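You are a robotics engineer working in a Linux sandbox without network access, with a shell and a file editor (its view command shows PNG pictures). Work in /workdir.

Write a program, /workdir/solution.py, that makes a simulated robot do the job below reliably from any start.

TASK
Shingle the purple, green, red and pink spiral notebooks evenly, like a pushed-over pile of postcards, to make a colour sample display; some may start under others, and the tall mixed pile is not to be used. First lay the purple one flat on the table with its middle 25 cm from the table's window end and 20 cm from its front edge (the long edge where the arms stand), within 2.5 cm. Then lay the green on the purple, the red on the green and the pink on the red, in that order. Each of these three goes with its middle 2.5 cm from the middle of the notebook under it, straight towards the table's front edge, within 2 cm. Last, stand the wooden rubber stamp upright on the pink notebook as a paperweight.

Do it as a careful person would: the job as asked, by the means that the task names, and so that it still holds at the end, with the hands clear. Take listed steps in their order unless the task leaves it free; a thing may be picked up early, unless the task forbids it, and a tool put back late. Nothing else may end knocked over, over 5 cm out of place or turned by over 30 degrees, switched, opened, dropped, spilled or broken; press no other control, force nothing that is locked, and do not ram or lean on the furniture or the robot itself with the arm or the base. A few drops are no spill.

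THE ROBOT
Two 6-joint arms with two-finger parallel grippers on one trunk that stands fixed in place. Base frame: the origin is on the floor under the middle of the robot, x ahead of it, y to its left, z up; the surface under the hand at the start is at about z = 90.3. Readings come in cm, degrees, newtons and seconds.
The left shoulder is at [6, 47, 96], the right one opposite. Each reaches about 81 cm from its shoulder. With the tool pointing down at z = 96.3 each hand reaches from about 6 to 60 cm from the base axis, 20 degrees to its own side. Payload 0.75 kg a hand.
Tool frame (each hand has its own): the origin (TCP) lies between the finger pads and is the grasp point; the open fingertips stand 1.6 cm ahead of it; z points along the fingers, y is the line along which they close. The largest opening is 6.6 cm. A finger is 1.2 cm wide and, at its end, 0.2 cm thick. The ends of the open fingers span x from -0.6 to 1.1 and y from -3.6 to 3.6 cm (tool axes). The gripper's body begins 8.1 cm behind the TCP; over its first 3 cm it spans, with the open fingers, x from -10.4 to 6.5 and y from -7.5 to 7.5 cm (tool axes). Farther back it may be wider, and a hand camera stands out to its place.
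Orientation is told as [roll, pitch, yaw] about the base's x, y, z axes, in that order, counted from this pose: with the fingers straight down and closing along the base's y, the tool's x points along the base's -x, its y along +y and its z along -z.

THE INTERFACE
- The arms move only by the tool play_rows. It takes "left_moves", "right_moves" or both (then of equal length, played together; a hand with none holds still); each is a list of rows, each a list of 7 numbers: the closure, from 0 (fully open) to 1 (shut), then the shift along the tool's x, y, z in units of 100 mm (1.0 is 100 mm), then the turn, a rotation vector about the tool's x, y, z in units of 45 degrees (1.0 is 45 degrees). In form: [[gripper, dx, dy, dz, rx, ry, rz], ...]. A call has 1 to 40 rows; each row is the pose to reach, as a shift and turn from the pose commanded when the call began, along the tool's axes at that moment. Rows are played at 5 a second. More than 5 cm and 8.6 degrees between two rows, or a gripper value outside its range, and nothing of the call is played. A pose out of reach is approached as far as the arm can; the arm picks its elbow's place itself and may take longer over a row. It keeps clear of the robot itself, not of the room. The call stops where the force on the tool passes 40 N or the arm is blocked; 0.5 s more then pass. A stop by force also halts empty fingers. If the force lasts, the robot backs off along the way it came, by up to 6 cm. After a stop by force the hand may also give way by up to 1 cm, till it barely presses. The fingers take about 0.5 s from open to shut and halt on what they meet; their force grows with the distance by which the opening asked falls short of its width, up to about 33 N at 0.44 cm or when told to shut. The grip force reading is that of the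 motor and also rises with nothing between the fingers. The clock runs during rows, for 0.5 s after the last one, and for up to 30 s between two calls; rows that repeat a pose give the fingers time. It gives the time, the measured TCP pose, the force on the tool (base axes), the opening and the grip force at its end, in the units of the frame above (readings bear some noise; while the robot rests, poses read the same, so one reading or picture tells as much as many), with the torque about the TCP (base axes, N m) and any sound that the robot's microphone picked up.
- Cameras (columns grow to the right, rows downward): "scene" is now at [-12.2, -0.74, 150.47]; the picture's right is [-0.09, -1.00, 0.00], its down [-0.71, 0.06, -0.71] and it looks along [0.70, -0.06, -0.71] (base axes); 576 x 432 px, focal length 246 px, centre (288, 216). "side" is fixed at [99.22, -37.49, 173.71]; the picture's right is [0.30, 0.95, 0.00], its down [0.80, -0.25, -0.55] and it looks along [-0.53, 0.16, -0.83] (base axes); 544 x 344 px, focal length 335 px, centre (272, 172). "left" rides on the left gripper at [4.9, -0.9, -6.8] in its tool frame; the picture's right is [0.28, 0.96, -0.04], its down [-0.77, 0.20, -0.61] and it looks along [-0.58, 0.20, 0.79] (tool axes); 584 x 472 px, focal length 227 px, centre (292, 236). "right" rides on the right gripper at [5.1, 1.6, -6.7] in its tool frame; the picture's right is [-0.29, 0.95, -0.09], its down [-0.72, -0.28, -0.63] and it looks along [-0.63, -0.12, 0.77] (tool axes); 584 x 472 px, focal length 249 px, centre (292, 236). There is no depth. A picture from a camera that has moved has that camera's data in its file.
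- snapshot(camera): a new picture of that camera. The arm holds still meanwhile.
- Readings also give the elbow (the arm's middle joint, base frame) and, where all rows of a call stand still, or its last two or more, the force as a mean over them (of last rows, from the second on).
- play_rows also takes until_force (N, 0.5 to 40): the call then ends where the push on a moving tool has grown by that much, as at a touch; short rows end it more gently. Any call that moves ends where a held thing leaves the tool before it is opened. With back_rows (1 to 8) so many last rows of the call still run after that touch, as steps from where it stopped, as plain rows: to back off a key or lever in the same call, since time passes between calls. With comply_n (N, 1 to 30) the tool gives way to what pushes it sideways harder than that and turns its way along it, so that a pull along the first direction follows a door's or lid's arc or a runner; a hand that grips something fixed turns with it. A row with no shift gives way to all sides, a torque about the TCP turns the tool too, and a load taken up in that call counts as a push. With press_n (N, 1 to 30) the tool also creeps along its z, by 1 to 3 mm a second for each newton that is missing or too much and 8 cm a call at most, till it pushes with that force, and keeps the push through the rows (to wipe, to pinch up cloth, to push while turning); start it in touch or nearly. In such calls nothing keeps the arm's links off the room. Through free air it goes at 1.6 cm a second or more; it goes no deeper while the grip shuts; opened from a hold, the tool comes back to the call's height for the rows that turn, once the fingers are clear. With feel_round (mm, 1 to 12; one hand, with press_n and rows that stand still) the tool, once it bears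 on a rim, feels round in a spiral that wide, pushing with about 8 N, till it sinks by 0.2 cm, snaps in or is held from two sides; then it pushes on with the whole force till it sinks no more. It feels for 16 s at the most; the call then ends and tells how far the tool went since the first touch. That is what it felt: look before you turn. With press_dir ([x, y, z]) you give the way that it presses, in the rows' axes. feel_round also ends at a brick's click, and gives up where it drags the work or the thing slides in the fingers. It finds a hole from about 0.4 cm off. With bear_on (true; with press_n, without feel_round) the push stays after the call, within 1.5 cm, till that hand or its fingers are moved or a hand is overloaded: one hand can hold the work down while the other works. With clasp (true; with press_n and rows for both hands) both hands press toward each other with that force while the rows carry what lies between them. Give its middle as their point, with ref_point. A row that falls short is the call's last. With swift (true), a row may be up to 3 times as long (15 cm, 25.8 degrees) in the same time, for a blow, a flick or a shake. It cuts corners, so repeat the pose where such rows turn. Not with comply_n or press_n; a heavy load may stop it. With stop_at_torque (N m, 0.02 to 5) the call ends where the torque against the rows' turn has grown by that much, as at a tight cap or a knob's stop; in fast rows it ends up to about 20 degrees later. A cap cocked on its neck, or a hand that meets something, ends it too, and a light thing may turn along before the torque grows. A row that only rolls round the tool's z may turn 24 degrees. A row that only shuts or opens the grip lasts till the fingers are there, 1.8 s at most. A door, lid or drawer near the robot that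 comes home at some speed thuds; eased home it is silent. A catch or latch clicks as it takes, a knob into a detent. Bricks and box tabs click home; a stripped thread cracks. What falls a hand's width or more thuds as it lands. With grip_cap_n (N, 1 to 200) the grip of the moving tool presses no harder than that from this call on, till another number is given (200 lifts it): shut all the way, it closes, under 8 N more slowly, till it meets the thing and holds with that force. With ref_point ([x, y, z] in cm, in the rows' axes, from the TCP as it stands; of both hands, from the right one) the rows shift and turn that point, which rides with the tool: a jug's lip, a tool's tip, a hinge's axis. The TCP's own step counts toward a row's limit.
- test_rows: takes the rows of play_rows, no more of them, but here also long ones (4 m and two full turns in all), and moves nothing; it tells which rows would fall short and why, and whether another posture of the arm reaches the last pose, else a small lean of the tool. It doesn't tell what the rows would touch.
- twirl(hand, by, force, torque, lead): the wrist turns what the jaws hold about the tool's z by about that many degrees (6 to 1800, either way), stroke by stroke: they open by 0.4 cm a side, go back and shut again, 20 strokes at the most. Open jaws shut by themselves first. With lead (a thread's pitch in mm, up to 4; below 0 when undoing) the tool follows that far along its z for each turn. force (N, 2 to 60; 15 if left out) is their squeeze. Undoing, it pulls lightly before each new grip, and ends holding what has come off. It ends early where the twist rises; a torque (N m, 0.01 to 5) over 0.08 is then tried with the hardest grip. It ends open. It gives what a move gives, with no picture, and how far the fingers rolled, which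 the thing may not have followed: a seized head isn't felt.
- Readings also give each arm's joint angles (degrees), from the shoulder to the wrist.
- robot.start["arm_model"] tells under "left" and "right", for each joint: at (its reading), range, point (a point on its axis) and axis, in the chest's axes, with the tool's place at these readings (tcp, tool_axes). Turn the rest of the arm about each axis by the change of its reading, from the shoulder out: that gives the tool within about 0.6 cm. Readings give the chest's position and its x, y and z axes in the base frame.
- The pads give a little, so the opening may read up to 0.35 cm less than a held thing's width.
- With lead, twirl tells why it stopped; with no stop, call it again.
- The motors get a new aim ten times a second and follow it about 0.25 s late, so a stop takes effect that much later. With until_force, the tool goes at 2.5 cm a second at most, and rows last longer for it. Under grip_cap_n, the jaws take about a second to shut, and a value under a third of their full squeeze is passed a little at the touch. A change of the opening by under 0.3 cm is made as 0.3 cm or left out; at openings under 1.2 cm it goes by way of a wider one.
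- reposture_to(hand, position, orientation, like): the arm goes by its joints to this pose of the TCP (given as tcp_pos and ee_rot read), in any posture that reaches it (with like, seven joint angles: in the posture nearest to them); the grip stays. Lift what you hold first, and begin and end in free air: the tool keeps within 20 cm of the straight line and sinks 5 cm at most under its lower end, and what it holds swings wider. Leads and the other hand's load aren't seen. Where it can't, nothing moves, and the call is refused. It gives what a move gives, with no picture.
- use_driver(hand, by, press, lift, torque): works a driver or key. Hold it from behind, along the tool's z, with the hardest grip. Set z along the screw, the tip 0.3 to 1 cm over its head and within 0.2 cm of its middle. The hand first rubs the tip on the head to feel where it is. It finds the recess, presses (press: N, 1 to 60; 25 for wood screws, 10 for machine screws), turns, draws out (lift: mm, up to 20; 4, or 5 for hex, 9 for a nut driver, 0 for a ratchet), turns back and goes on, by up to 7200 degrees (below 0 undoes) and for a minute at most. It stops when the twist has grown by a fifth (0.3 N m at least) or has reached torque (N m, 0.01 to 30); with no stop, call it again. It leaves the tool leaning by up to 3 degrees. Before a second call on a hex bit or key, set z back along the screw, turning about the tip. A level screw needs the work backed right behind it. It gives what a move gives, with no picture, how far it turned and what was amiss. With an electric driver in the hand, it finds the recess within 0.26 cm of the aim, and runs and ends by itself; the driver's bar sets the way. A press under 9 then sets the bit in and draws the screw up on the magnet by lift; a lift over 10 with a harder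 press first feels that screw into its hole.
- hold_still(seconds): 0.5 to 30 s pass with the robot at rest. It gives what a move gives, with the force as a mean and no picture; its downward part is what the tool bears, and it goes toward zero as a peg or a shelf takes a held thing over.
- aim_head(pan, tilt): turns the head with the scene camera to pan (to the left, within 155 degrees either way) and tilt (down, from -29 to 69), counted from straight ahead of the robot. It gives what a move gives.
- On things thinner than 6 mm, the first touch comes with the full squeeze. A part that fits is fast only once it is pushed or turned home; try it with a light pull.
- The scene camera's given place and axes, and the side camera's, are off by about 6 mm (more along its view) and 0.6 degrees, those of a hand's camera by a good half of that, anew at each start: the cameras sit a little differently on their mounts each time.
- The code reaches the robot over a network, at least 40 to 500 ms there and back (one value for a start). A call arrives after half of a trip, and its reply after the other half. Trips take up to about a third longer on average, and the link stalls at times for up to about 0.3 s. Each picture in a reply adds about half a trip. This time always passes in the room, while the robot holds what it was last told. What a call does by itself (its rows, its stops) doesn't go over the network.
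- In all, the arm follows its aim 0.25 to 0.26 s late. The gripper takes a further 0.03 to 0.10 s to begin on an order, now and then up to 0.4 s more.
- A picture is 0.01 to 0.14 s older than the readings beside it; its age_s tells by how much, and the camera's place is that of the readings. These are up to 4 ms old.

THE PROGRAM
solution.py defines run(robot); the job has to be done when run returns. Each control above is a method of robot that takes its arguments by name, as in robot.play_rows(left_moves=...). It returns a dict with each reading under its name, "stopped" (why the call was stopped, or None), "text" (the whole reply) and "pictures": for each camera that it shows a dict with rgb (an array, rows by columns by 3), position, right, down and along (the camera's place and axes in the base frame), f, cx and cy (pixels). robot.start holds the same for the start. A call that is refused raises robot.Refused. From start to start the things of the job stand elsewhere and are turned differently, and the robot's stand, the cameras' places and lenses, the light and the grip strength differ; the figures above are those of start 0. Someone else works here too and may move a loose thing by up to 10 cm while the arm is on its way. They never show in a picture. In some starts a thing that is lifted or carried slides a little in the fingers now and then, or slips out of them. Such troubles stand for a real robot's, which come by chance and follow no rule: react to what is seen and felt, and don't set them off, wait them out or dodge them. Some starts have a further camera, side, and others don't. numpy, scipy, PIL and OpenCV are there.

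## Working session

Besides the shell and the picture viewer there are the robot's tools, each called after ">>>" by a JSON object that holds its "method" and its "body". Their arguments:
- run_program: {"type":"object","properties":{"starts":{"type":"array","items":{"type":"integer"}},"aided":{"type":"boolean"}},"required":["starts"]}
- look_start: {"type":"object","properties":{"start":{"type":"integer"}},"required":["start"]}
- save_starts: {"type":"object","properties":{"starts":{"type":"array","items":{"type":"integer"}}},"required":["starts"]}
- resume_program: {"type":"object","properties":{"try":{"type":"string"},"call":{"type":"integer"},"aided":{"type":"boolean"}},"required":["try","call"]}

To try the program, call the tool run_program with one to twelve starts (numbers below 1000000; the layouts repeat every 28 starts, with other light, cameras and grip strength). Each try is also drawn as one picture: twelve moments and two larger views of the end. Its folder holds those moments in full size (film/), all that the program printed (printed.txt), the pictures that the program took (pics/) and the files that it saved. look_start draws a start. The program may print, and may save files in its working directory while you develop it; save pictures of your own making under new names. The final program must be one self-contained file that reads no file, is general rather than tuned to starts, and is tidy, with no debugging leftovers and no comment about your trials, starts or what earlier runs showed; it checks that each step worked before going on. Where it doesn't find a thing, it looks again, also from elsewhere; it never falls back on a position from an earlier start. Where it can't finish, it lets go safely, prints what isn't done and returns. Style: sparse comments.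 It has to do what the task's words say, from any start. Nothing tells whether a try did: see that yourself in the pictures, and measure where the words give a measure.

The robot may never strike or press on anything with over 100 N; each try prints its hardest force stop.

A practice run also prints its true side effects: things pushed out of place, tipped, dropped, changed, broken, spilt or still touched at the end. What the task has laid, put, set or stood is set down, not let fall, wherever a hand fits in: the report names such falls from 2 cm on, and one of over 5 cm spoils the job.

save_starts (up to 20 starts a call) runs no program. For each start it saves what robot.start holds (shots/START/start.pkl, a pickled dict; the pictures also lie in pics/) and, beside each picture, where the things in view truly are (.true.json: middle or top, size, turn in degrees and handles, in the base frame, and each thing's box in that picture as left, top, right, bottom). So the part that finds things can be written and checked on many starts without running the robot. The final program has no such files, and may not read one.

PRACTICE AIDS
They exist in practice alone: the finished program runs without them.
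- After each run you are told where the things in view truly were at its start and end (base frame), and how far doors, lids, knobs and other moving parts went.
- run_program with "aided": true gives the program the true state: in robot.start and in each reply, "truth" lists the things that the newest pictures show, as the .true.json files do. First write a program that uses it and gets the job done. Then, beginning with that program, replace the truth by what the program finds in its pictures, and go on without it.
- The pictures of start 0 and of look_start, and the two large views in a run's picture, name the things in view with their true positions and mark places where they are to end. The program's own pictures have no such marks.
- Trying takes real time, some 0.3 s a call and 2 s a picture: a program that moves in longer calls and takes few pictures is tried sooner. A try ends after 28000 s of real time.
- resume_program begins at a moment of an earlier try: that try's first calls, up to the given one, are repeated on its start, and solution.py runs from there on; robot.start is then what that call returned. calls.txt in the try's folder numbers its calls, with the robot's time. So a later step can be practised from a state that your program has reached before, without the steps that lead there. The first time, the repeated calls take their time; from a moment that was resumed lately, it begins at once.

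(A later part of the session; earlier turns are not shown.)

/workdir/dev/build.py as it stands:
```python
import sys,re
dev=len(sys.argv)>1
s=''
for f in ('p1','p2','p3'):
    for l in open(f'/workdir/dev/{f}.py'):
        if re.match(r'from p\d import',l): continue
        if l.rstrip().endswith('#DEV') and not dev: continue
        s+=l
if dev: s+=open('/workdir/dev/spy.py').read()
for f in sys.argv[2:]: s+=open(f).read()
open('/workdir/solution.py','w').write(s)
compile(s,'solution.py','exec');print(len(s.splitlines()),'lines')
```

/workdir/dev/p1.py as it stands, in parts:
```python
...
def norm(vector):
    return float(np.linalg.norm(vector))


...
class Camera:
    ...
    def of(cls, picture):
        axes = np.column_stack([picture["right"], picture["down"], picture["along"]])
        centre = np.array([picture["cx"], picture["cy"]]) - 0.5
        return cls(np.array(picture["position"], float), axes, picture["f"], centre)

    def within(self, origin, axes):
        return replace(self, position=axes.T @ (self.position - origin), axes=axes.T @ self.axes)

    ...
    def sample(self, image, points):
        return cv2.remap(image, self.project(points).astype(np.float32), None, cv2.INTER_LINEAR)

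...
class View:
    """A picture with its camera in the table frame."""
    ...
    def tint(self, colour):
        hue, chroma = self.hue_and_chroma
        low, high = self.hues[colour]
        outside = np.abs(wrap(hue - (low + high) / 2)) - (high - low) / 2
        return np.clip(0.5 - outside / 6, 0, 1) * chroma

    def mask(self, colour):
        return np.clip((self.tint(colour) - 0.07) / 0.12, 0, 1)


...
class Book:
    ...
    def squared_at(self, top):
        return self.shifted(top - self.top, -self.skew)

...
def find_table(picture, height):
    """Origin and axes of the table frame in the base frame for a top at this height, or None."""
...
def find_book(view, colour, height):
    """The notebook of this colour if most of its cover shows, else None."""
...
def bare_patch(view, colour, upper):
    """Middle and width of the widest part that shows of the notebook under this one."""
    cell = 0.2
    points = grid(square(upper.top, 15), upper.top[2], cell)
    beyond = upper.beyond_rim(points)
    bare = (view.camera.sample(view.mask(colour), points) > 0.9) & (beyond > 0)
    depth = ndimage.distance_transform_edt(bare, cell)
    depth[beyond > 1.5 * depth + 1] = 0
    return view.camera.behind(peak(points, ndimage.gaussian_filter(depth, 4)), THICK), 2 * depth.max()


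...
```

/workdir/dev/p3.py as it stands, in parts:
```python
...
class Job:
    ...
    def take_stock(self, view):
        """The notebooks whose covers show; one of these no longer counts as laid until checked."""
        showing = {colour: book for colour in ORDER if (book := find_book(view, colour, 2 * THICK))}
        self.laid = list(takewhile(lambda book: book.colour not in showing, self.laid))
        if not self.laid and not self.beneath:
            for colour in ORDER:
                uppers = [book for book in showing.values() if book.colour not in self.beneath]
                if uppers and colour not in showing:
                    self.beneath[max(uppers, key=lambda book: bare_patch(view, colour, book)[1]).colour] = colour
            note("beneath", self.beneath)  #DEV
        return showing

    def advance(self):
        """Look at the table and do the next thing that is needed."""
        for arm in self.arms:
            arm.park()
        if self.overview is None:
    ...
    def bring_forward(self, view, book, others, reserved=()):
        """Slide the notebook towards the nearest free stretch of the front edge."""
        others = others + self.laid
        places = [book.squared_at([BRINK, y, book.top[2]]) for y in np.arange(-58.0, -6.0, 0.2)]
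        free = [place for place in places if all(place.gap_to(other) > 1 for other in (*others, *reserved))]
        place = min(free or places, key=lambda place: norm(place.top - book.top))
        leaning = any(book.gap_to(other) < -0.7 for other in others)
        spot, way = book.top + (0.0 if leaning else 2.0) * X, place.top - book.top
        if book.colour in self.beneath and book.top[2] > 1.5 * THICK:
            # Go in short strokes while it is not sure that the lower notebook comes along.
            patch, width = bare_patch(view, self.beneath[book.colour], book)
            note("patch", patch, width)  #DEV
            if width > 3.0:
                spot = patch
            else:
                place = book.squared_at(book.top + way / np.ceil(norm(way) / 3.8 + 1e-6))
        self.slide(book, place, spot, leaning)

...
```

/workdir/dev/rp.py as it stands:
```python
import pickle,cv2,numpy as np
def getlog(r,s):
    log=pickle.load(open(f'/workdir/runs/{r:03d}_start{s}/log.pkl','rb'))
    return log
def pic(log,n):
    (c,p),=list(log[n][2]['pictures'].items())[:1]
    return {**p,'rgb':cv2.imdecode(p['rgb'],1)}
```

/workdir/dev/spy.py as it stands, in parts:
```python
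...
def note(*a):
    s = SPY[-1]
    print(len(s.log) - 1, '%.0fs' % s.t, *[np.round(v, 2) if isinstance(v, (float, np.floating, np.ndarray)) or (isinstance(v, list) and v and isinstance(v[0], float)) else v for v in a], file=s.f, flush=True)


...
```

```bash
cd /workdir && cut -c1-190 runs/010_start9/notes.txt | head -60; echo; grep -n "" runs/010_start18/notes.txt | cut -c1-190 | sed -n '4,125p' | grep -v "bias\|pressed\|dragged"
```

```text
0 0s true frame [23.96 12.42 89.  ] -1.27
0 0s    truth s[ 12.1 -38.3   1.2] y0 t0 s[ 13.6 -38.2   0.4] y0 t0 s[ 12.1 -11.3   1.2] y0 t0 s[ 13.6 -10.8   0.4] y0 t0 r[ 30.8 -24.5   3.9] y-50 t0
4 6s table [23.4  11.16 90.  ] [ 0.    0.   -1.32]
5 6s beneath {'purple': 'green', 'red': 'pink'}
5 6s locate purple [ 11.65 -37.08   1.6 ] 0.07 [1. 1. 1. 1. 1. 1. 1. 1.] err [-0.44  1.18 -0.  ] -0.21
5 6s patch [ -2.91 -52.63   0.8 ] 0.0
7 10s mount right [ 0.1  -0.22  0.1 ] [1. 1. 1. 1. 1. 1.]
7 10s align right purple [-0.52 -0.22  0.3  -1.1   0.79  0.01] [1. 1. 1. 1. 1. 1. 1. 1.]
7 10s   bias [-0.52 -0.22  0.3 ] [-1.1   0.79  0.01] [ 36.8 -31.1   0.  121.2  -0.9  64.3   1.2]
10 16s pressed right tip [ 13.9  -36.82   1.4 ] F [ 0.8  1.6 10.6] open 0.0
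11 16s track purple [ 11.65 -37.06   1.6 ] -0.15 [0.7 0.6 1.  1.  1.  1.  1.  1. ] err [-0.44  1.1  -0.  ] -0.42
12 18s dragged right tip [ 11.35 -36.78   1.41] F [13.6  5.8 10.3] open 0.0
13 20s table [23.75 11.26 89.4 ] [ 0.    0.   -1.33]
15 22s    truth s[ 11.1 -38.5   1.2] y0 t0 s[ 13.2 -38.2   0.4] y0 t0
15 22s locate purple [ 10.89 -37.71   1.6 ] -0.02 [1. 1. 1. 1. 1. 1. 1. 1.] err [-0.2   0.77 -0.  ] -0.29
15 22s patch [ -3.68 -53.26   0.8 ] 0.0
17 26s align right purple [ 0.53 -0.22 -0.54 -0.1   0.2  -0.23] [1.   0.95 0.65 1.   1.   1.   1.   1.  ]
17 26s   bias [ 0.01 -0.44 -0.24] [-1.19  0.99 -0.22] [ 35.3 -33.1   0.  123.5   0.8  61.3  -0.5]
20 32s pressed right tip [ 13.01 -37.71   1.43] F [-0.2  1.2  9.8] open 0.0
21 32s track purple [ 10.92 -37.7    1.6 ] -0.09 [0.75 0.6  1.   1.   1.   1.   1.   1.  ] err [-0.27  0.77 -0.  ] -0.36
22 34s dragged right tip [ 10.78 -37.68   1.44] F [12.6  6.3  9.9] open 0.0
25 38s    truth s[  8.7 -38.8   1.2] y-1 t0
25 38s locate purple [  8.46 -38.08   1.6 ] -1.19 [1. 1. 1. 1. 1. 1. 1. 1.] err [-0.24  0.75 -0.  ] -0.47
25 38s patch [ 17.17 -37.21   0.8 ] 2.8
27 42s align right purple [-0.08 -0.19 -0.13  0.24 -0.42 -0.21] [1.  1.  0.8 1.  1.  1.  1.  1. ]
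27 42s   bias [-0.07 -0.63 -0.37] [-0.95  0.58 -0.43] [ 39.  -36.7   0.  125.3  -0.3  63.9   0.9]
30 48s pressed right tip [ 10.52 -38.07   1.34] F [ 1.1  0.8 11.1] open 0.0
31 48s track purple [  8.45 -38.04   1.6 ] -1.11 [0.75 0.6  1.   1.   1.   1.   1.   1.  ] err [-0.25  0.79  0.1 ] -0.39
32 50s dragged right tip [  8.06 -37.93   1.31] F [11.8  7.   8.3] open 0.0
35 54s    truth s[  6.  -39.    1.1] y-1 t7
35 54s locate purple [  5.51 -38.14   1.6 ] 356.22 [0. 1. 1. 1. 1. 1. 1. 1.] err [-0.5   0.85  0.1 ] -3.05
35 54s patch [ 15.59 -37.08   0.8 ] 5.06
37 57s align right purple [ 1.35  0.36  0.63  0.09  6.32 -2.47] [1.   1.   0.85 1.   1.   1.   1.   1.  ]
37 57s   bias [ 1.28 -0.28  0.26] [-0.88  6.92 -2.85] [ 42.9 -40.8   0.  127.6   0.   66.4   0.8]
40 64s pressed right tip [ 16.11 -36.63   1.19] F [1.1 2.4 5.6] open 0.0
41 64s track purple [  5.49 -38.12   1.6 ] 356.36 [0.2 1.  1.  1.  1.  1.  1.  1. ] err [-0.61  0.87  0.1 ] -2.92
42 66s dragged right tip [ 13.79 -36.61   1.17] F [11.7  7.  10.3] open 0.0
45 70s    truth s[  3.6 -39.2   0.9] y-4 t9 s[ 11.1 -38.5   0.4] y-1 t0
45 70s locate purple [  2.89 -38.25   1.6 ] 353.0 [0. 1. 1. 1. 1. 1. 1. 1.] err [-0.72  1.    0.3 ] -3.27
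47 75s align right purple [ 0.57  0.32  2.02  0.05  0.66 -1.39] [1.   0.75 1.   1.   1.   1.   1.   1.  ]
47 75s   bias [1.85 0.04 2.28] [-0.76  7.6  -4.23] [115.1  -1.4   0.  136.4 -56.9  97.   55.4]
57 87s TROUBLE the right arm falls short
60 93s locate purple [  2.91 -38.24   1.6 ] 353.07 [0. 1. 1. 1. 1. 1. 1. 1.] err [-0.7  1.   0.3] -3.2
62 98s align right purple [-0.33  0.08  0.27  0.59  0.25  0.2 ] [1.   1.   1.   0.95 1.   1.   1.   1.  ]
62 98s   bias [1.52 0.12 2.55] [-0.19  7.87 -4.  ] [117.1   1.    0.  138.9 -55.9  95.4  58.7]
67 104s TROUBLE the right arm falls short
70 110s locate purple [  2.91 -38.25   1.6 ] 352.9 [0. 1. 1. 1. 1. 1. 1. 1.] err [-0.7  1.   0.3] -3.37
72 114s align right purple [ 0.11 -0.02 -0.09 -0.14 -0.09 -0.08] [1. 1. 1. 1. 1. 1. 1. 1.]
72 114s   bias [1.63 0.1  2.46] [-0.32  7.77 -4.09] [116.1   0.    0.  138.4 -56.1  95.4  56.7]
77 120s TROUBLE the right arm falls short
80 126s locate purple [  2.91 -38.25   1.6 ] 352.87 [0. 1. 1. 1. 1. 1. 1. 1.] err [-0.7  1.   0.3] -3.4
82 132s align right purple [-0.07  0.01  0.    0.11  0.04  0.05] [1.  1.  1.  0.9 1.  1.  1.  1. ]
82 132s   bias [1.56 0.1  2.46] [-0.21  7.81 -4.03] [116.4   0.5   0.  138.7 -55.8  95.   57.4]
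92 143s TROUBLE the right arm falls short
95 150s locate purple [  2.92 -38.25   1.6 ] 352.93 [0. 1. 1. 1. 1. 1. 1. 1.] err [-0.69  1.    0.3 ] -3.34
97 155s align right purple [ 0.    0.02 -0.02 -0.12 -0.04  0.05] [1.   1.   1.   0.85 1.   1.   1.   1.  ]
97 155s   bias [1.56 0.12 2.45] [-0.34  7.77 -3.99] [116.4   0.1   0.  139.  -55.7  95.   57.2]
107 166s under right tip [ -1.6  -37.47   3.13] F [-4.2  7.6 -5.5] open 5.03
108 169s shut right tip [ -1.96 -37.53   4.85] F [ -0.6   8.4 -12.4] open 0.0
109 170s TROUBLE the pinch missed the purple notebook

4:5 6s beneath {'purple': 'green', 'red': 'pink'}
5:5 6s locate purple [ 11.62 -37.05   1.6 ] 0.18 [1. 1. 1. 1. 1. 1. 1. 1.] err [-0.43  1.17 -0.  ] -0.3
6:5 6s patch [ -3.01 -52.53   0.8 ] 0.0
7:7 10s mount right [ 0.17  0.01 -0.57] [0.83 1.   1.   1.   1.   1.  ]
8:7 10s align right purple [-0.44  2.43  0.66 -2.39 -3.76  2.57] [1. 1. 1. 1. 1. 1. 1. 1.]
11:11 16s track purple [ 11.63 -37.07   1.6 ] -0.32 [0.85 0.5  1.   1.   1.   1.   1.   1.  ] err [-0.43  1.15 -0.  ] -0.8
13:13 20s table [16.7  20.26 89.04] [0.  0.  5.1]
14:15 23s    truth s[ 10.9 -38.4   1.2] y0 t0 s[ 13.2 -38.2   0.4] y0 t0
15:15 23s locate purple [ 10.7  -37.87   1.6 ] 0.78 [1. 1. 1. 1. 1. 1. 1. 1.] err [-0.23  0.55 -0.  ] 0.3
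16:15 23s patch [ 18.56 -37.54   0.8 ] 1.2
17:17 26s align right purple [ 0.64 -0.51 -0.99 -0.41  0.06  0.34] [1. 1. 1. 1. 1. 1. 1. 1.]
20:21 32s track purple [ 10.68 -37.9    1.6 ] 0.35 [0.8 0.5 1.  1.  1.  1.  1.  1. ] err [-0.25  0.52 -0.  ] -0.13
22:25 38s    truth s[  8.3 -38.6   1.2] y0 t0
23:25 38s locate purple [  8.15 -38.06   1.6 ] 0.33 [1. 1. 1. 1. 1. 1. 1. 1.] err [-0.16  0.5  -0.  ] -0.15
24:25 38s patch [ 16.98 -37.53   0.8 ] 3.58
25:27 42s align right purple [ 0.    0.08 -0.04  0.35 -0.3  -0.75] [1. 1. 1. 1. 1. 1. 1. 1.]
28:31 49s track purple [  8.16 -38.05   1.6 ] 0.42 [1. 1. 1. 1. 1. 1. 1. 1.] err [-0.25  0.53 -0.  ] -0.06
30:35 55s    truth s[  3.2 -38.6   1.2] y-1 t0 s[  7.9 -38.2   0.4] y-1 t0
31:35 55s locate purple [  3.04 -38.08   1.6 ] -0.06 [1. 1. 1. 1. 1. 1. 1. 1.] err [-0.14  0.49 -0.  ] 0.46
32:37 60s align right purple [-0.89  1.11  0.23  1.47  2.32  2.53] [1. 1. 1. 1. 1. 1. 1. 1.]
34:42 66s under right tip [ -1.4  -38.11   1.82] F [  0.    4.1 -10.3] open 4.99
35:43 69s shut right tip [ -1.68 -38.19   3.99] F [ 0.4  5.8 -9.1] open 0.69
36:44 72s carried right tip [ -1.48 -25.31   5.28] F [  2.8 -13.    2.6] open 0.69
37:45 72s    truth s[  3.7 -25.7   4.2] y0 t12
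38:45 72s held purple [  3.63 -25.41   4.79] 0.59 [1. 1. 1. 1. 1. 1. 1. 1.] err [-0.09  0.26  0.19] 0.11
39:51 80s down right tip [ 15.04 -25.02   5.64] F [0.7 3.2 4.6] open 0.69
40:56 90s    truth s[ 20.8 -25.9   0.4] y2 t0
41:56 90s locate purple [ 20.45 -25.46   0.8 ] 2.8 [1. 1. 1. 1. 1. 1. 1. 1.] err [-0.33  0.45 -0.  ] 0.32
42:56 90s miss purple [-0.45  0.46  0.  ] 2.8
43:56 90s locate green [  7.72 -37.65   0.8 ] 0.05 [1. 1. 1. 1. 1. 1. 1. 1.] err [-0.21  0.58 -0.  ] 0.57
44:58 94s align right green [ 0.95 -1.1  -0.15 -1.67 -1.94 -1.4 ] [1. 1. 1. 1. 1. 1. 1. 1.]
47:62 100s track green [  7.71 -37.67   0.8 ] -0.43 [0.9 0.4 1.  1.  1.  1.  1.  1. ] err [-0.22  0.56 -0.  ] 0.09
49:66 107s    truth s[  2.9 -38.2   0.4] y-1 t0
50:66 107s locate purple [ 20.46 -25.46   0.8 ] 2.87 [1. 1. 1. 1. 1. 1. 1. 1.] err [-0.32  0.45 -0.  ] 0.4
51:66 107s miss purple [-0.46  0.46  0.  ] 2.87
52:66 107s locate green [  2.83 -37.73   0.8 ] -0.36 [1. 1. 1. 1. 1. 1. 1. 1.] err [-0.08  0.51 -0.  ] 0.16
53:68 112s align right green [-0.91  1.09  0.13  1.78  2.13  1.68] [1. 1. 1. 1. 1. 1. 1. 1.]
55:74 119s under right tip [ -1.09 -37.82   1.01] F [  0.2   5.  -10.5] open 5.04
56:75 121s shut right tip [ -1.46 -37.98   2.92] F [ 2.4 -1.3 -9.4] open 0.69
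57:76 124s carried right tip [ -1.13 -25.81   5.09] F [  2.6 -13.8   2.7] open 0.69
58:77 124s    truth s[  3.2 -26.    4.3] y0 t11
59:77 124s display purple [ 20.46 -25.46   0.8 ] 2.74 [1. 1. 1. 1. 1. 1. 1. 1.] err [-0.32  0.44 -0.  ] 0.26
60:77 124s held green [  3.19 -25.77   4.68] 0.84 [1.  1.  0.9 1.  1.  1.  0.9 1. ] err [-0.    0.24 -0.02] 0.36
61:82 131s down right tip [ 13.61 -25.43   6.36] F [2.8 1.5 4.1] open 0.69
62:87 142s    truth s[ 19.2 -26.    1.2] y3 t0
63:87 142s locate green [ 18.77 -25.59   1.6 ] 3.94 [1. 1. 1. 1. 1. 1. 1. 1.] err [-0.39  0.36 -0.  ] 0.46
64:87 142s miss green [-0.81  0.13  0.  ] 3.94
65:87 142s locate red [ 11.84 -10.94   1.6 ] 360.6 [1. 1. 1. 1. 1. 1. 1. 1.] err [-0.21  0.26 -0.  ] 0.12
66:87 142s patch [ 19.51 -12.47   0.8 ] 1.2
67:89 146s mount left [-0.05  0.27  0.43] [0.83 0.5  1.   1.   1.   1.  ]
68:89 146s align left red [ 0.06 -0.39 -0.28 -2.11 -2.99 -1.04] [1.   1.   1.   1.   0.45 1.   1.   1.  ]
71:92 151s track red [ 11.81 -10.98   1.6 ] 360.47 [0.5 1.  1.  0.6 1.  1.  1.  1. ] err [-0.24  0.22 -0.  ] -0.01
73:96 158s    truth s[ 10.  -10.9   1.2] y-1 t0 s[ 13.1 -10.9   0.4] y0 t0
74:96 158s locate green [ 18.77 -25.59   1.6 ] 3.98 [1. 1. 1. 1. 1. 1. 1. 1.] err [-0.39  0.37 -0.  ] 0.5
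75:96 158s miss green [-0.81  0.13  0.  ] 3.98
76:96 158s locate red [  9.88 -10.67   1.6 ] 360.47 [1. 1. 1. 1. 1. 1. 1. 1.] err [-0.09  0.23 -0.  ] 0.99
77:96 158s patch [ 18.13 -10.57   0.8 ] 2.56
78:98 162s align left red [ 0.13  0.16 -0.09  0.15  0.4   0.6 ] [1.   1.   1.   1.   0.15 1.   1.   1.  ]
81:102 168s track red [  9.84 -10.67   1.6 ] 360.36 [0.5 1.  1.  0.5 1.  1.  1.  1. ] err [-0.13  0.23 -0.  ] 0.89
83:106 174s    truth s[  6.7 -10.6   1.2] y-1 t7
84:106 174s locate green [ 18.78 -25.59   1.6 ] 3.94 [1. 1. 1. 1. 1. 1. 1. 1.] err [-0.39  0.37 -0.  ] 0.46
85:106 174s miss green [-0.82  0.13  0.  ] 3.94
86:106 174s locate red [  6.19 -10.43   1.6 ] 360.21 [0. 1. 1. 1. 1. 1. 1. 1.] err [-0.49  0.15 -0.  ] 0.73
87:106 174s patch [ 16.22 -11.55   0.8 ] 5.34
88:108 179s align left red [ 1.6  -0.15  0.16 -0.37  7.17 -0.  ] [1.   1.   1.   1.   0.05 1.   1.   1.  ]
91:112 185s track red [  6.27 -10.43   1.6 ] 359.79 [0. 1. 1. 1. 1. 1. 1. 1.] err [-0.32  0.14 -0.  ] 0.31
93:116 192s    truth s[  3.2 -10.4   1.1] y1 t12 s[  9.7 -10.6   0.4] y1 t0
94:116 192s locate green [ 18.77 -25.58   1.6 ] 3.9 [1. 1. 1. 1. 1. 1. 1. 1.] err [-0.39  0.37 -0.  ] 0.42
95:116 192s miss green [-0.81  0.13  0.  ] 3.9
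96:116 192s locate red [  2.52 -10.27   1.6 ] 1.9 [0. 1. 1. 1. 1. 1. 1. 1.] err [-0.67  0.17  0.1 ] 0.42
97:118 197s align left red [-0.75 -0.31  2.87 -1.43  7.83 -3.56] [1.  1.  1.  0.9 1.  1.  1.  1. ]
98:118 197s TROUBLE the red notebook is not where it was
99:121 203s locate green [ 18.77 -25.58   1.6 ] 3.88 [1. 1. 1. 1. 1. 1. 1. 1.] err [-0.39  0.37 -0.  ] 0.41
100:121 203s miss green [-0.81  0.13  0.  ] 3.88
101:121 203s locate red [  2.51 -10.26   1.6 ] 2.07 [0. 1. 1. 1. 1. 1. 1. 1.] err [-0.67  0.18  0.1 ] 0.59
102:123 208s align left red [-0.75 -0.35  2.91 -1.44  7.76 -3.36] [1. 1. 1. 1. 1. 1. 1. 1.]
104:128 214s TROUBLE the left arm falls short
105:131 220s locate green [ 18.77 -25.59   1.6 ] 3.87 [1. 1. 1. 1. 1. 1. 1. 1.] err [-0.4   0.36 -0.  ] 0.39
106:131 220s miss green [-0.81  0.13  0.  ] 3.87
107:131 220s locate red [  2.51 -10.28   1.6 ] 1.86 [0. 1. 1. 1. 1. 1. 1. 1.] err [-0.67  0.16  0.1 ] 0.38
108:133 225s align left red [-0.41 -0.   -0.28  0.14  0.05 -0.43] [1. 1. 1. 1. 1. 1. 1. 1.]
110:138 231s TROUBLE the left arm falls short
111:141 237s locate green [ 18.77 -25.59   1.6 ] 3.71 [1. 1. 1. 1. 1. 1. 1. 1.] err [-0.39  0.37 -0.  ] 0.23
112:141 237s miss green [-0.81  0.13  0.  ] 3.71
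113:141 237s locate red [  2.53 -10.26   1.6 ] 2.15 [0. 1. 1. 1. 1. 1. 1. 1.] err [-0.66  0.18  0.1 ] 0.67
114:143 242s align left red [-0.04 -0.1  -0.09  0.08 -0.06  0.27] [1. 1. 1. 1. 1. 1. 1. 1.]
116:148 248s TROUBLE the left arm falls short
117:151 254s locate green [ 18.77 -25.58   1.6 ] 3.84 [1. 1. 1. 1. 1. 1. 1. 1.] err [-0.39  0.37 -0.  ] 0.36
118:151 254s miss green [-0.81  0.13  0.  ] 3.84
119:151 254s locate red [  2.51 -10.26   1.6 ] 2.16 [0. 1. 1. 1. 1. 1. 1. 1.] err [-0.67  0.19  0.1 ] 0.68
120:153 259s align left red [ 0.03 -0.01 -0.02  0.01  0.07 -0.06] [1. 1. 1. 1. 1. 1. 1. 1.]
122:158 265s TROUBLE the left arm falls short
123:161 271s locate green [ 18.77 -25.59   1.6 ] 3.85 [1. 1. 1. 1. 1. 1. 1. 1.] err [-0.39  0.37 -0.  ] 0.38
124:161 271s miss green [-0.81  0.13  0.  ] 3.85
125:161 271s locate red [  2.51 -10.27   1.6 ] 2.06 [0. 1. 1. 1. 1. 1. 1. 1.] err [-0.67  0.18  0.1 ] 0.58
```

```bash
cd /workdir/dev && python3 - <<'E'
s=open('p1.py').read()
s=s.replace('''    bare = (view.camera.sample(view.mask(colour), points) > 0.9) & (beyond > 0)
    depth = ndimage.distance_transform_edt(bare, cell)
''','''    tint = view.camera.sample(view.tint(colour), points) * (beyond > 0)
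    bare = tint > np.maximum(0.4 * ndimage.maximum_filter(tint, 15), 0.06)
    depth = ndimage.distance_transform_edt(bare, cell)
''')
open('p1.py','w').write(s)
E
cat > t24.py <<'E'
from p2 import *
from rp import *
np.set_printoptions(precision=2,suppress=True,linewidth=220)
for r,s,c,l,ns in [(10,9,'purple','green',[(5,1.5),(15,2.1),(25,4.5),(35,7.2),(45,7.5)]),(10,18,'purple','green',[(5,1.5),(15,2.3),(25,4.9),(35,4.7)]),(10,18,'red','pink',[(87,1.5),(96,3.1),(106,6.4),(116,6.5)])]:
    log=getlog(r,s);fr=find_table(pic(log,4),89.1)
    for n,t in ns:
        p=pic(log,n);v=View(p['rgb'],Camera.of(p).within(*fr));b=find_book(v,c,1.6);pt,w=bare_patch(v,l,b);f=find_book(v,l,.8)
        print(s,c,n,t,'%.2f'%w,pt-b.top,'%.2f'%find_book.score,f and f.top)
E
python3 t24.py
```

```text
9 purple 5 1.5 0.00 [-14.56 -15.55  -0.8 ] 0.00 None
9 purple 15 2.1 1.26 [ 7.93  1.88 -0.8 ] 0.10 None
9 purple 25 4.5 3.20 [ 8.71  0.66 -0.8 ] 0.35 None
9 purple 35 7.2 5.60 [10.49  0.66 -0.8 ] 0.53 None
9 purple 45 7.5 6.00 [10.86  0.46 -0.8 ] 0.56 None
18 purple 5 1.5 0.80 [ 7.47 -2.09 -0.8 ] 0.02 None
18 purple 15 2.3 1.60 [ 7.86  1.15 -0.8 ] 0.22 None
18 purple 25 4.9 3.60 [ 8.63 -0.28 -0.8 ] 0.37 None
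18 purple 35 4.7 3.62 [ 8.77  0.94 -0.8 ] 0.38 None
18 red 87 1.5 1.20 [ 7.47 -1.33 -0.8 ] 0.22 None
18 red 96 3.1 2.53 [ 8.05  0.7  -0.8 ] 0.32 None
18 red 106 6.4 5.22 [10.03 -0.71 -0.8 ] 0.55 None
18 red 116 6.5 5.60 [10.18 -0.1  -0.8 ] 0.56 None
```

```bash
cd /workdir/dev && python3 - <<'E'
s=open('p3.py').read()
s=s.replace('''            if width > 3.0:
                spot = patch
            else:
                place = book.squared_at(book.top + way / np.ceil(norm(way) / 3.8 + 1e-6))
''','''            if width > 2.0:
                spot = patch
            else:
                strokes = int(norm(way) / (4.6 - max(width, 1.0))) + 1
                place = book.squared_at(book.top + way / strokes)
''')
s=s.replace('''            note("beneath", self.beneath)  #DEV
''','''            note("beneath", self.beneath)  #DEV
        for upper, lower in self.beneath.items():
            if upper in showing and lower not in showing:
                patch, width = bare_patch(view, lower, showing[upper])
                if width > 4.5:
                    showing[lower] = replace(showing[upper], colour=lower, top=patch)
''')
open('p3.py','w').write(s)
E
python3 build.py dev; cat > nv.sh <<'E'
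#!/bin/bash
# nv.sh run start [pattern]
grep -E "${3:-truth|miss|TROUBLE|LOST|NUDGED|aim|TWIST|STOPPED|SOUND|patch|stands|dz|cpu}" /workdir/runs/$(printf %03d $1)_start$2/notes.txt | awk '{k=$0; sub(/^[0-9]+ [0-9]+s /,"",k); if ($3=="miss" && last[$4]) next; if ($3=="miss") last[$4]=1; if ($3=="NUDGED") delete last; print}' | tr -s ' ' | cut -c1-170
E
chmod +x nv.sh
```

```text
1059 lines
```

>>> {"method": "run_program", "body": {"starts": [9,21], "aided": true}}

```text
start 9: the program ran to its end; ended at 534 s after 316 calls; force stops 0; side effects: none; picture: runs/011_start9/film.png
truly, at the start (base frame, cm): spiral notebook middle [35.2, -26.1, 90.2], turned -91.0 degrees; packing table window end top [51.4, -13.2, 89.0], turned -91.0 degrees; spiral notebook middle [36.7, -26.1, 89.4], turned -91.0 degrees; spiral notebook middle [35.8, 0.9, 90.2], turned -91.0 degrees; spiral notebook middle [37.3, 1.3, 89.4], turned -91.0 degrees; rubber stamp middle [54.2, -12.8, 92.9], turned -141.0 degrees; notebook cover middle [35.8, 1.1, 90.6], turned to -0.0 degrees (shut 0.0, open 185.0); notebook cover middle [35.2, -25.9, 90.6], turned to -0.0 degrees (shut 0.0, open 185.0); notebook cover middle [36.7, -25.9, 89.8], turned to -0.0 degrees (shut 0.0, open 185.0); notebook cover middle [37.3, 1.1, 89.8], turned to -0.0 degrees (shut 0.0, open 185.0); wire nippers middle [55.5, -45.9, 89.5], turned -78.0 degrees; nipper handle middle [55.0, -50.0, 89.5], turned to -0.0 degrees (shut 0.0, open 16.0); tape reel middle [39.1, -59.4, 96.4], turned to 0.1 degrees (shut 0.0, open 360.0); tape dispenser middle [37.1, -59.4, 93.6], turned -92.0 degrees; spiral notebook middle [60.0, -62.6, 93.3], turned -85.0 degrees; notebook cover middle [60.1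, -62.8, 93.7], turned to -0.0 degrees (shut 0.0, open 185.0)
truly, at the end (base frame, cm): spiral notebook middle [43.6, -14.2, 89.4], turned -89.0 degrees; packing table window end top [51.4, -13.2, 89.0], turned -91.0 degrees; spiral notebook middle [41.1, -14.9, 90.2], turned -89.0 degrees; spiral notebook middle [38.2, -14.8, 90.9], turned -91.0 degrees; spiral notebook middle [35.1, -14.3, 91.7], turned -89.0 degrees; rubber stamp middle [36.5, -15.6, 96.1], turned -85.0 degrees; tape end middle [33.7, -59.3, 99.6], its own corners [[29.4, -58.0, 97.9], [29.3, -60.4, 97.9], [38.0, -60.6, 101.6], [38.1, -58.2, 101.6]], 100% lying open; tape reel middle [39.1, -59.4, 96.4], turned to 0.1 degrees (shut 0.0, open 360.0); tape dispenser middle [37.1, -59.4, 93.6], turned -92.0 degrees; notebook cover middle [35.1, -14.5, 92.1], turned to -0.0 degrees (shut 0.0, open 185.0); wire nippers middle [55.5, -45.9, 89.5], turned -78.0 degrees; notebook cover middle [38.2, -14.7, 91.3], turned to -0.0 degrees (shut 0.0, open 185.0); nipper handle middle [55.0, -50.0, 89.5], turned to -0.0 degrees (shut 0.0, open 16.0); notebook cover middle [41.1, -14.7, 90.6], turned to -0.0 degrees (shut 0.0, open 185.0); notebook cover middle [43.6, -14.0, 89.8], turned to -0.0 degrees (shut 0.0, open 185.0); notebook cover middle [60.1, -62.8, 93.7], turned to -0.0 degrees (shut 0.0, open 185.0)
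truly, parts that move: notebook cover turns from 0 (shut) to 185 (open) degrees: -0 at the start, -0 to -0 on the way, -0 at the end; notebook cover turns from 0 (shut) to 185 (open) degrees: -0 at the start, -0 to -0 on the way, -0 at the end; notebook cover turns from 0 (shut) to 185 (open) degrees: -0 at the start, -0 to -0 on the way, -0 at the end; notebook cover turns from 0 (shut) to 185 (open) degrees: -0 at the start, -0 to -0 on the way, -0 at the end; nipper handle turns from 0 (shut) to 16 (open) degrees: -0 at the start, -0 to -0 on the way, -0 at the end; tape reel turns from 0 (shut) to 360 (open) degrees: 0.1 at the start, 0.1 to 0.1 on the way, 0.1 at the end; notebook cover turns from 0 (shut) to 185 (open) degrees: -0 at the start, -0 to -0 on the way, -0 at the end; notebook cover turns from 0 (shut) to 185 (open) degrees: -0 at the start, -0 to -0 on the way, -0 at the end
Setback: the pink notebook has moved
Setback: the stamp is not where it was
Done.

start 21: the program ran to its end; ended at 283 s after 191 calls; force stops 0; side effects: none; picture: runs/011_start21/film.png
truly, at the start (base frame, cm): spiral notebook middle [31.7, -15.9, 90.4], turned -86.0 degrees; packing table window end top [46.7, -1.5, 89.3], turned -86.0 degrees; spiral notebook middle [33.2, -15.8, 89.6], turned -86.0 degrees; spiral notebook middle [29.7, 11.0, 90.4], turned -86.0 degrees; spiral notebook middle [31.1, 11.5, 89.6], turned -86.0 degrees; rubber stamp middle [52.2, 2.5, 93.2], turned 131.0 degrees; notebook cover middle [29.7, 11.2, 90.8], turned to -0.0 degrees (shut 0.0, open 185.0); notebook cover middle [31.2, 11.3, 90.0], turned to -0.0 degrees (shut 0.0, open 185.0); notebook cover middle [31.7, -15.7, 90.8], turned to -0.0 degrees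 (shut 0.0, open 185.0); notebook cover middle [33.2, -15.6, 90.0], turned to -0.0 degrees (shut 0.0, open 185.0); wire nippers middle [55.7, -32.2, 89.8], turned -73.0 degrees; tape end middle [33.6, -49.1, 99.8], its own corners [[29.1, -48.2, 98.1], [29.3, -50.6, 98.1], [37.9, -50.0, 101.8], [37.8, -47.6, 101.8]], 100% lying open; tape reel middle [38.9, -48.7, 96.6], turned to 0.1 degrees (shut 0.0, open 360.0); ink pad middle [71.0, 6.8, 90.1], turned -126.0 degrees; tape dispenser middle [36.9, -48.9, 93.9], turned -86.0 degrees; nipper handle middle [55.5, -36.3, 89.8], turned to -0.0 degrees (shut 0.0, open 16.0)
truly, at the end (base frame, cm): spiral notebook middle [39.4, -2.6, 89.6], turned -83.0 degrees; packing table window end top [46.7, -1.5, 89.3], turned -86.0 degrees; spiral notebook middle [37.5, -3.5, 90.4], turned -84.0 degrees; spiral notebook middle [35.5, -4.0, 91.2], turned -88.0 degrees; spiral notebook middle [33.3, -4.1, 92.0], turned -87.0 degrees; rubber stamp middle [34.2, -4.4, 96.4], turned 113.0 degrees; tape end middle [33.6, -49.1, 99.8], its own corners [[29.1, -48.2, 98.1], [29.3, -50.6, 98.1], [37.9, -50.0, 101.8], [37.8, -47.6, 101.8]], 100% lying open; tape reel middle [38.9, -48.7, 96.6], turned to 0.1 degrees (shut 0.0, open 360.0); tape dispenser middle [36.9, -48.9, 93.9], turned -86.0 degrees; nipper handle middle [55.5, -36.3, 89.8], turned to -0.0 degrees (shut 0.0, open 16.0); wire nippers middle [55.7, -32.2, 89.8], turned -73.0 degrees; notebook cover middle [60.1, -50.0, 94.0], turned to -0.0 degrees (shut 0.0, open 185.0); spiral notebook middle [60.1, -49.8, 93.6], turned -79.0 degrees; notebook cover middle [60.0, -50.5, 93.2], turned to -0.0 degrees (shut 0.0, open 185.0); notebook cover middle [58.8, -56.7, 94.8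], turned to -0.0 degrees (shut 0.0, open 185.0); spiral notebook middle [60.0, -50.6, 92.8], turned -79.0 degrees
truly, parts that move: notebook cover turns from 0 (shut) to 185 (open) degrees: -0 at the start, -0 to -0 on the way, -0 at the end; notebook cover turns from 0 (shut) to 185 (open) degrees: -0 at the start, -0 to -0 on the way, -0 at the end; notebook cover turns from 0 (shut) to 185 (open) degrees: -0 at the start, -0 to -0 on the way, -0 at the end; notebook cover turns from 0 (shut) to 185 (open) degrees: -0 at the start, -0 to -0 on the way, -0 at the end; tape reel turns from 0 (shut) to 360 (open) degrees: 0.1 at the start, 0.1 to 0.1 on the way, 0.1 at the end; nipper handle turns from 0 (shut) to 16 (open) degrees: -0 at the start, -0 to -0 on the way, -0 at the end; notebook cover turns from 0 (shut) to 185 (open) degrees: -0 at the start, -0 to -0 on the way, -0 at the end; notebook cover turns from 0 (shut) to 185 (open) degrees: -0 at the start, -0 to -0 on the way, -0 at the end
Done.
```

```bash
cd /workdir/dev && ./nv.sh 11 9 "truth|miss|TROUBLE|LOST|NUDGED|aim|TWIST|STOPPED|SOUND|patch|stands|dz|cpu|stamp|display pink"; echo; ./nv.sh 11 21
```

```text
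0 0s truth s[ 12.1 -38.3 1.2] y0 t0 s[ 13.6 -38.2 0.4] y0 t0 s[ 12.1 -11.3 1.2] y0 t0 s[ 13.6 -10.8 0.4] y0 t0 r[ 30.8 -24.5 3.9] y-50 t0
5 6s patch [ -2.91 -52.63 0.8 ] 0.0
15 22s truth s[ 11.1 -38.5 1.2] y0 t0 s[ 13.2 -38.2 0.4] y0 t0
15 22s patch [ 18.74 -38.5 0.8 ] 1.44
25 38s truth s[ 8.5 -38.8 1.2] y-1 t0
25 38s patch [ 17.23 -37.62 0.8 ] 3.6
36 56s truth s[ 3.4 -39. 1.2] y-2 t0 s[ 8. -38.4 0.4] y-1 t0
45 72s truth s[ 3.8 -26.2 4.2] y0 t11
55 91s truth s[ 20.2 -26.2 0.4] y2 t0
55 91s miss purple [0.21 0.61 0. ] 2.0
64 106s truth s[ 3.2 -38.8 0.4] y-1 t0
74 123s truth s[ 3.7 -26.9 4.1] y0 t11
84 142s truth s[ 17.7 -26.8 1.2] y2 t0
84 142s miss green [0.05 0.66 0. ] 2.59
84 142s patch [19.3 -9.27 0.8 ] 0.89
96 161s truth s[ 10.5 -11.6 1.2] y0 t0 s[ 13.1 -10.9 0.4] y0 t0
96 161s patch [17.96 -8.97 0.8 ] 2.0
106 178s truth s[ 8.6 -11.9 1.2] y-1 t0
106 178s patch [ 16.86 -10.13 0.8 ] 4.0
117 198s truth s[ 3.6 -12.2 1.2] y-1 t0 s[ 8.1 -11.1 0.4] y0 t0
128 221s truth s[ 3.8 -26.3 5.3] y-1 t9
137 238s truth s[ 15. -27. 2.] y2 t0
137 238s miss red [-0. 0.03 0. ] 2.68
147 256s truth s[ 3.3 -11.6 0.4] y0 t0
159 275s truth s[ 3.7 -26. 6.3] y0 t10
159 275s display LOST red [ 14.73 -26.28 2.4 ] 2.58 [1. 0.75 0. 0.75 1. 0.05 0. 0. ] err [-0.31 0.71 0. ] 0.3
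169 294s truth s[ 12.5 -26.4 2.7] y3 t0
169 294s miss pink [-0.08 -0.05 0. ] 3.32
169 294s stamp [ 30.21 -24.17 -0. ] 1.0 [-0.54 0.08 -0. ] 1.0
174 303s stamp [ 30.95 -23.64 -0.25] 1.0 [ 0.49 0.28 -0.25] 0.89
176 305s stamp [ 30.95 -23.68 -0.42] 0.95 [ 2.75 1.46 -0.42] 0.45
179 310s stamp shut right tip [ 31.95 -23.02 3.93] F [-0.2 -0.8 1. ] open 2.26
181 312s truth r[ 30.5 -24.6 6.8] y-50 t2
181 312s display pink [ 12.33 -26.25 3.2 ] 3.26 [1. 1. 1. 1.] err [-0.2 0.2 0.1] -0.01
185 321s stamp down right tip [ 15.79 -24.92 8.15] F [0.6 2.5 7.2] open 2.26
185 321s dz [0.13 0.4 0.35]
189 328s truth s[ 14.5 -27. 2. ] y0 t0 s[ 1.3 -25.8 0.4] y-16 t0 r[ 15. -26.2 6.3] y-40 t0
189 328s stands? [ 13.78 -25.51 3.2 ] [ 14.8 -26.23 3.2 ] 0.95 [1.21 0.09 0. ] [0.55 1. 1. 0.85]
189 328s stamp [ 13.78 -25.51 3.2 ] 0.95 [-0.78 -0.03 -0. ] 1.0
194 335s stamp [ 13.36 -25.65 3.08] 1.0 [ 0.57 0.36 -0.12] 0.8
196 338s stamp [ 13.65 -25.66 2.97] 0.99 [-0.21 -0.26 -0.23] 0.48
198 342s stamp shut right tip [ 14.67 -24.66 7.71] F [-6.8 -6. 0.2] open 2.3
200 343s truth r[ 15.3 -26.2 7.2] y-40 t1
200 343s display pink [ 13.55 -26.16 3.2 ] 0.18 [0.15 0.8 1. 0.85] err [-0.99 0.84 0.8 ] -0.1
206 352s stamp down right tip [ 14.34 -24.8 7.65] F [2.3 1.8 9.1] open 2.3
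206 352s dz [-0.14 -0.06 0.09]
208 356s TROUBLE the pink notebook has moved
211 360s stands? [ 13.71 -25.61 3.2 ] [ 14.8 -26.23 3.2 ] 0.92 [1.22 0.1 0. ] [0.5 1. 1. 0.85]
220 377s truth s[ 2.6 -17.6 0.4] y-1 t0
227 389s NUDGED right tip [ 8.14 -26.42 1.6 ] F [-9.8 -9.5 -2.8] open 0.0
227 389s aim [ 8.13 -26.33 1.6 ]
230 394s miss red [0.34 0.03 0. ] -0.01
238 407s NUDGED right tip [ 8.1 -26.33 1.46] F [-8.8 -9.3 0.2] open 0.0
238 407s aim [ 8.13 -26.28 1.6 ]
241 412s miss red [0.34 0.05 0. ] -0.11
252 430s truth s[ 3.6 -26.3 5.7] y1 t10
252 430s display LOST red [ 14.39 -26.3 2.4 ] 359.89 [0.55 0.7 0. 1. 1. 0.2 0. 0.15] err [-0.35 0.6 0. ] 0.62
261 448s truth s[ 14.8 -26.9 2. ] y-1 t0 s[ 11.4 -26.5 2.7] y3 t0 r[ 19.1 -25.6 6.3] y3 t0
261 448s miss pink [ 0.67 -0.05 0. ] 2.62
271 463s NUDGED right tip [ 5.23 -26.22 2.43] F [ -9.3 -10.8 -3. ] open 0.0
271 463s aim [ 5.29 -26.24 2.4 ]
274 468s miss pink [ 0.56 -0.07 0. ] 2.58
284 484s NUDGED right tip [ 5.37 -26.28 2.28] F [5.9 5.5 3.6] open 0.0
284 484s aim [ 5.29 -26.22 2.4 ]
287 489s truth s[ 11.8 -26.5 2.7] y2 t0 r[ 19.4 -25.6 6.3] y2 t0
287 489s miss pink [ 0.36 -0.12 0. ] 2.01
287 489s stamp [ 21.64 -25.75 -0. ] 0.97 [-0.61 0.25 -0. ] 1.0
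292 497s stamp [ 22.16 -22.71 1.05] 1.0 [-2.97 -2.71 1.05] 0.45
294 499s stamp [ 20.35 -24.25 1.03] 0.59 [ 0.18 -0.29 1.04] 0.16
294 499s TROUBLE the stamp is not where it was
297 504s stands? [ 18.12 -24.92 3.2 ] [ 14.13 -26.18 3.2 ] 0.94 [-0.01 -0. 0. ] [1. 1. 1. 1.]
297 504s stamp [ 21.64 -25.76 -0. ] 0.97 [-0.61 0.24 -0. ] 1.0
301 511s stamp [ 21.2 -23.49 1.4 ] 1.0 [-3.94 -3.48 1.4 ] 0.5
303 513s stamp [ 20.79 -23.95 0.71] 0.59 [0.84 0.54 0.71] 0.18
307 519s stamp shut right tip [ 21.44 -23.2 5.08] F [5.3 6.9 0.5] open 1.62
309 520s truth r[ 19.3 -25.9 10.3] y2 t1
309 520s display pink [ 11.49 -26.21 3.2 ] 2.54 [1. 1. 1. 1.] err [-0.24 0.25 0.1 ] 0.26
312 527s stamp down right tip [ 14.83 -25.27 7.2 ] F [1.5 2.3 7.7] open 1.62
312 527s dz [-0.13 0.01 -0.58]
316 534s truth r[ 13.2 -27.7 7.1] y6 t0
316 534s stands? [ 12.93 -27.2 3.2 ] [ 14.13 -26.18 3.2 ] 0.96 [-0.09 0. 0. ] [0.8 0.6 1. 1. ]
316 534s cpu 33.22

0 0s truth s[ 12. -38.2 1.1] y-0 t0 s[ 13.5 -38.3 0.3] y-0 t0 s[ 12. -11.3 1.1] y-0 t0 s[ 13.4 -10.9 0.3] y-0 t0 r[ 33.8 -21.4 3.9] y37 t0
5 6s patch [ 19.48 -35.69 0.8 ] 0.8
15 20s truth s[ 8.8 -38.7 1.1] y-1 t0 s[ 10.3 -38.7 0.3] y-1 t0
15 20s patch [ 16.55 -38.16 0.8 ] 1.2
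25 35s truth s[ 5.8 -39.3 1.1] y-0 t0 s[ 7.4 -39.3 0.3] y-0 t0
25 35s patch [ 13.47 -37.35 0.8 ] 1.2
35 49s truth s[ 2.6 -39.9 1.1] y-0 t0 s[ 4.2 -39.9 0.3] y-0 t0
45 64s truth s[ 3.1 -25.5 4.3] y1 t11
56 81s truth s[ 20.6 -25.6 0.3] y3 t0
56 81s miss purple [-0.55 0.56 0. ] 1.91
65 94s truth s[ 2.5 -40.5 0.3] y-0 t0
75 108s truth s[ 3.2 -26.1 4.5] y-0 t11
85 124s truth s[ 18.7 -26.3 1.1] y2 t0
85 124s miss green [-0.62 0.75 0. ] 1.78
85 124s patch [ 19.58 -13.65 0.8 ] 1.2
95 139s truth s[ 8.8 -10.7 1.1] y1 t0 s[ 10.3 -10.4 0.3] y1 t0
95 139s patch [ 16.35 -11.79 0.8 ] 1.2
106 155s truth s[ 5.6 -10.3 1.1] y2 t0 s[ 7.3 -9.9 0.3] y2 t0
106 155s patch [13.11 -8.62 0.8 ] 1.26
117 170s truth s[ 2.6 -9.8 1.1] y2 t0 s[ 4.3 -9.3 0.3] y2 t0
126 184s truth s[ 3.6 -26.7 5.5] y-1 t10
137 202s truth s[ 16.6 -26.7 1.9] y-2 t0
137 202s miss red [-0.46 0.29 0. ] -2.49
146 216s truth s[ 2.6 -8.8 0.3] y2 t0
156 231s truth s[ 3.4 -26.5 6.5] y-0 t10
168 250s truth s[ 14.5 -26.5 2.7] y-1 t0
168 250s miss pink [-0.27 0.23 0. ] -0.95
183 267s truth r[ 33.4 -21.2 8. ] y37 t1
187 275s dz [ 0.12 -0.32 0.29]
191 283s truth r[ 15.3 -27. 7.1] y19 t0
191 283s stands? [ 15.8 -27.12 3.2 ] [ 15.55 -26.86 3.2 ] 0.95 [0.03 0.17 0. ] [1. 1. 0.2 0.5]
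191 283s cpu 19.77
```

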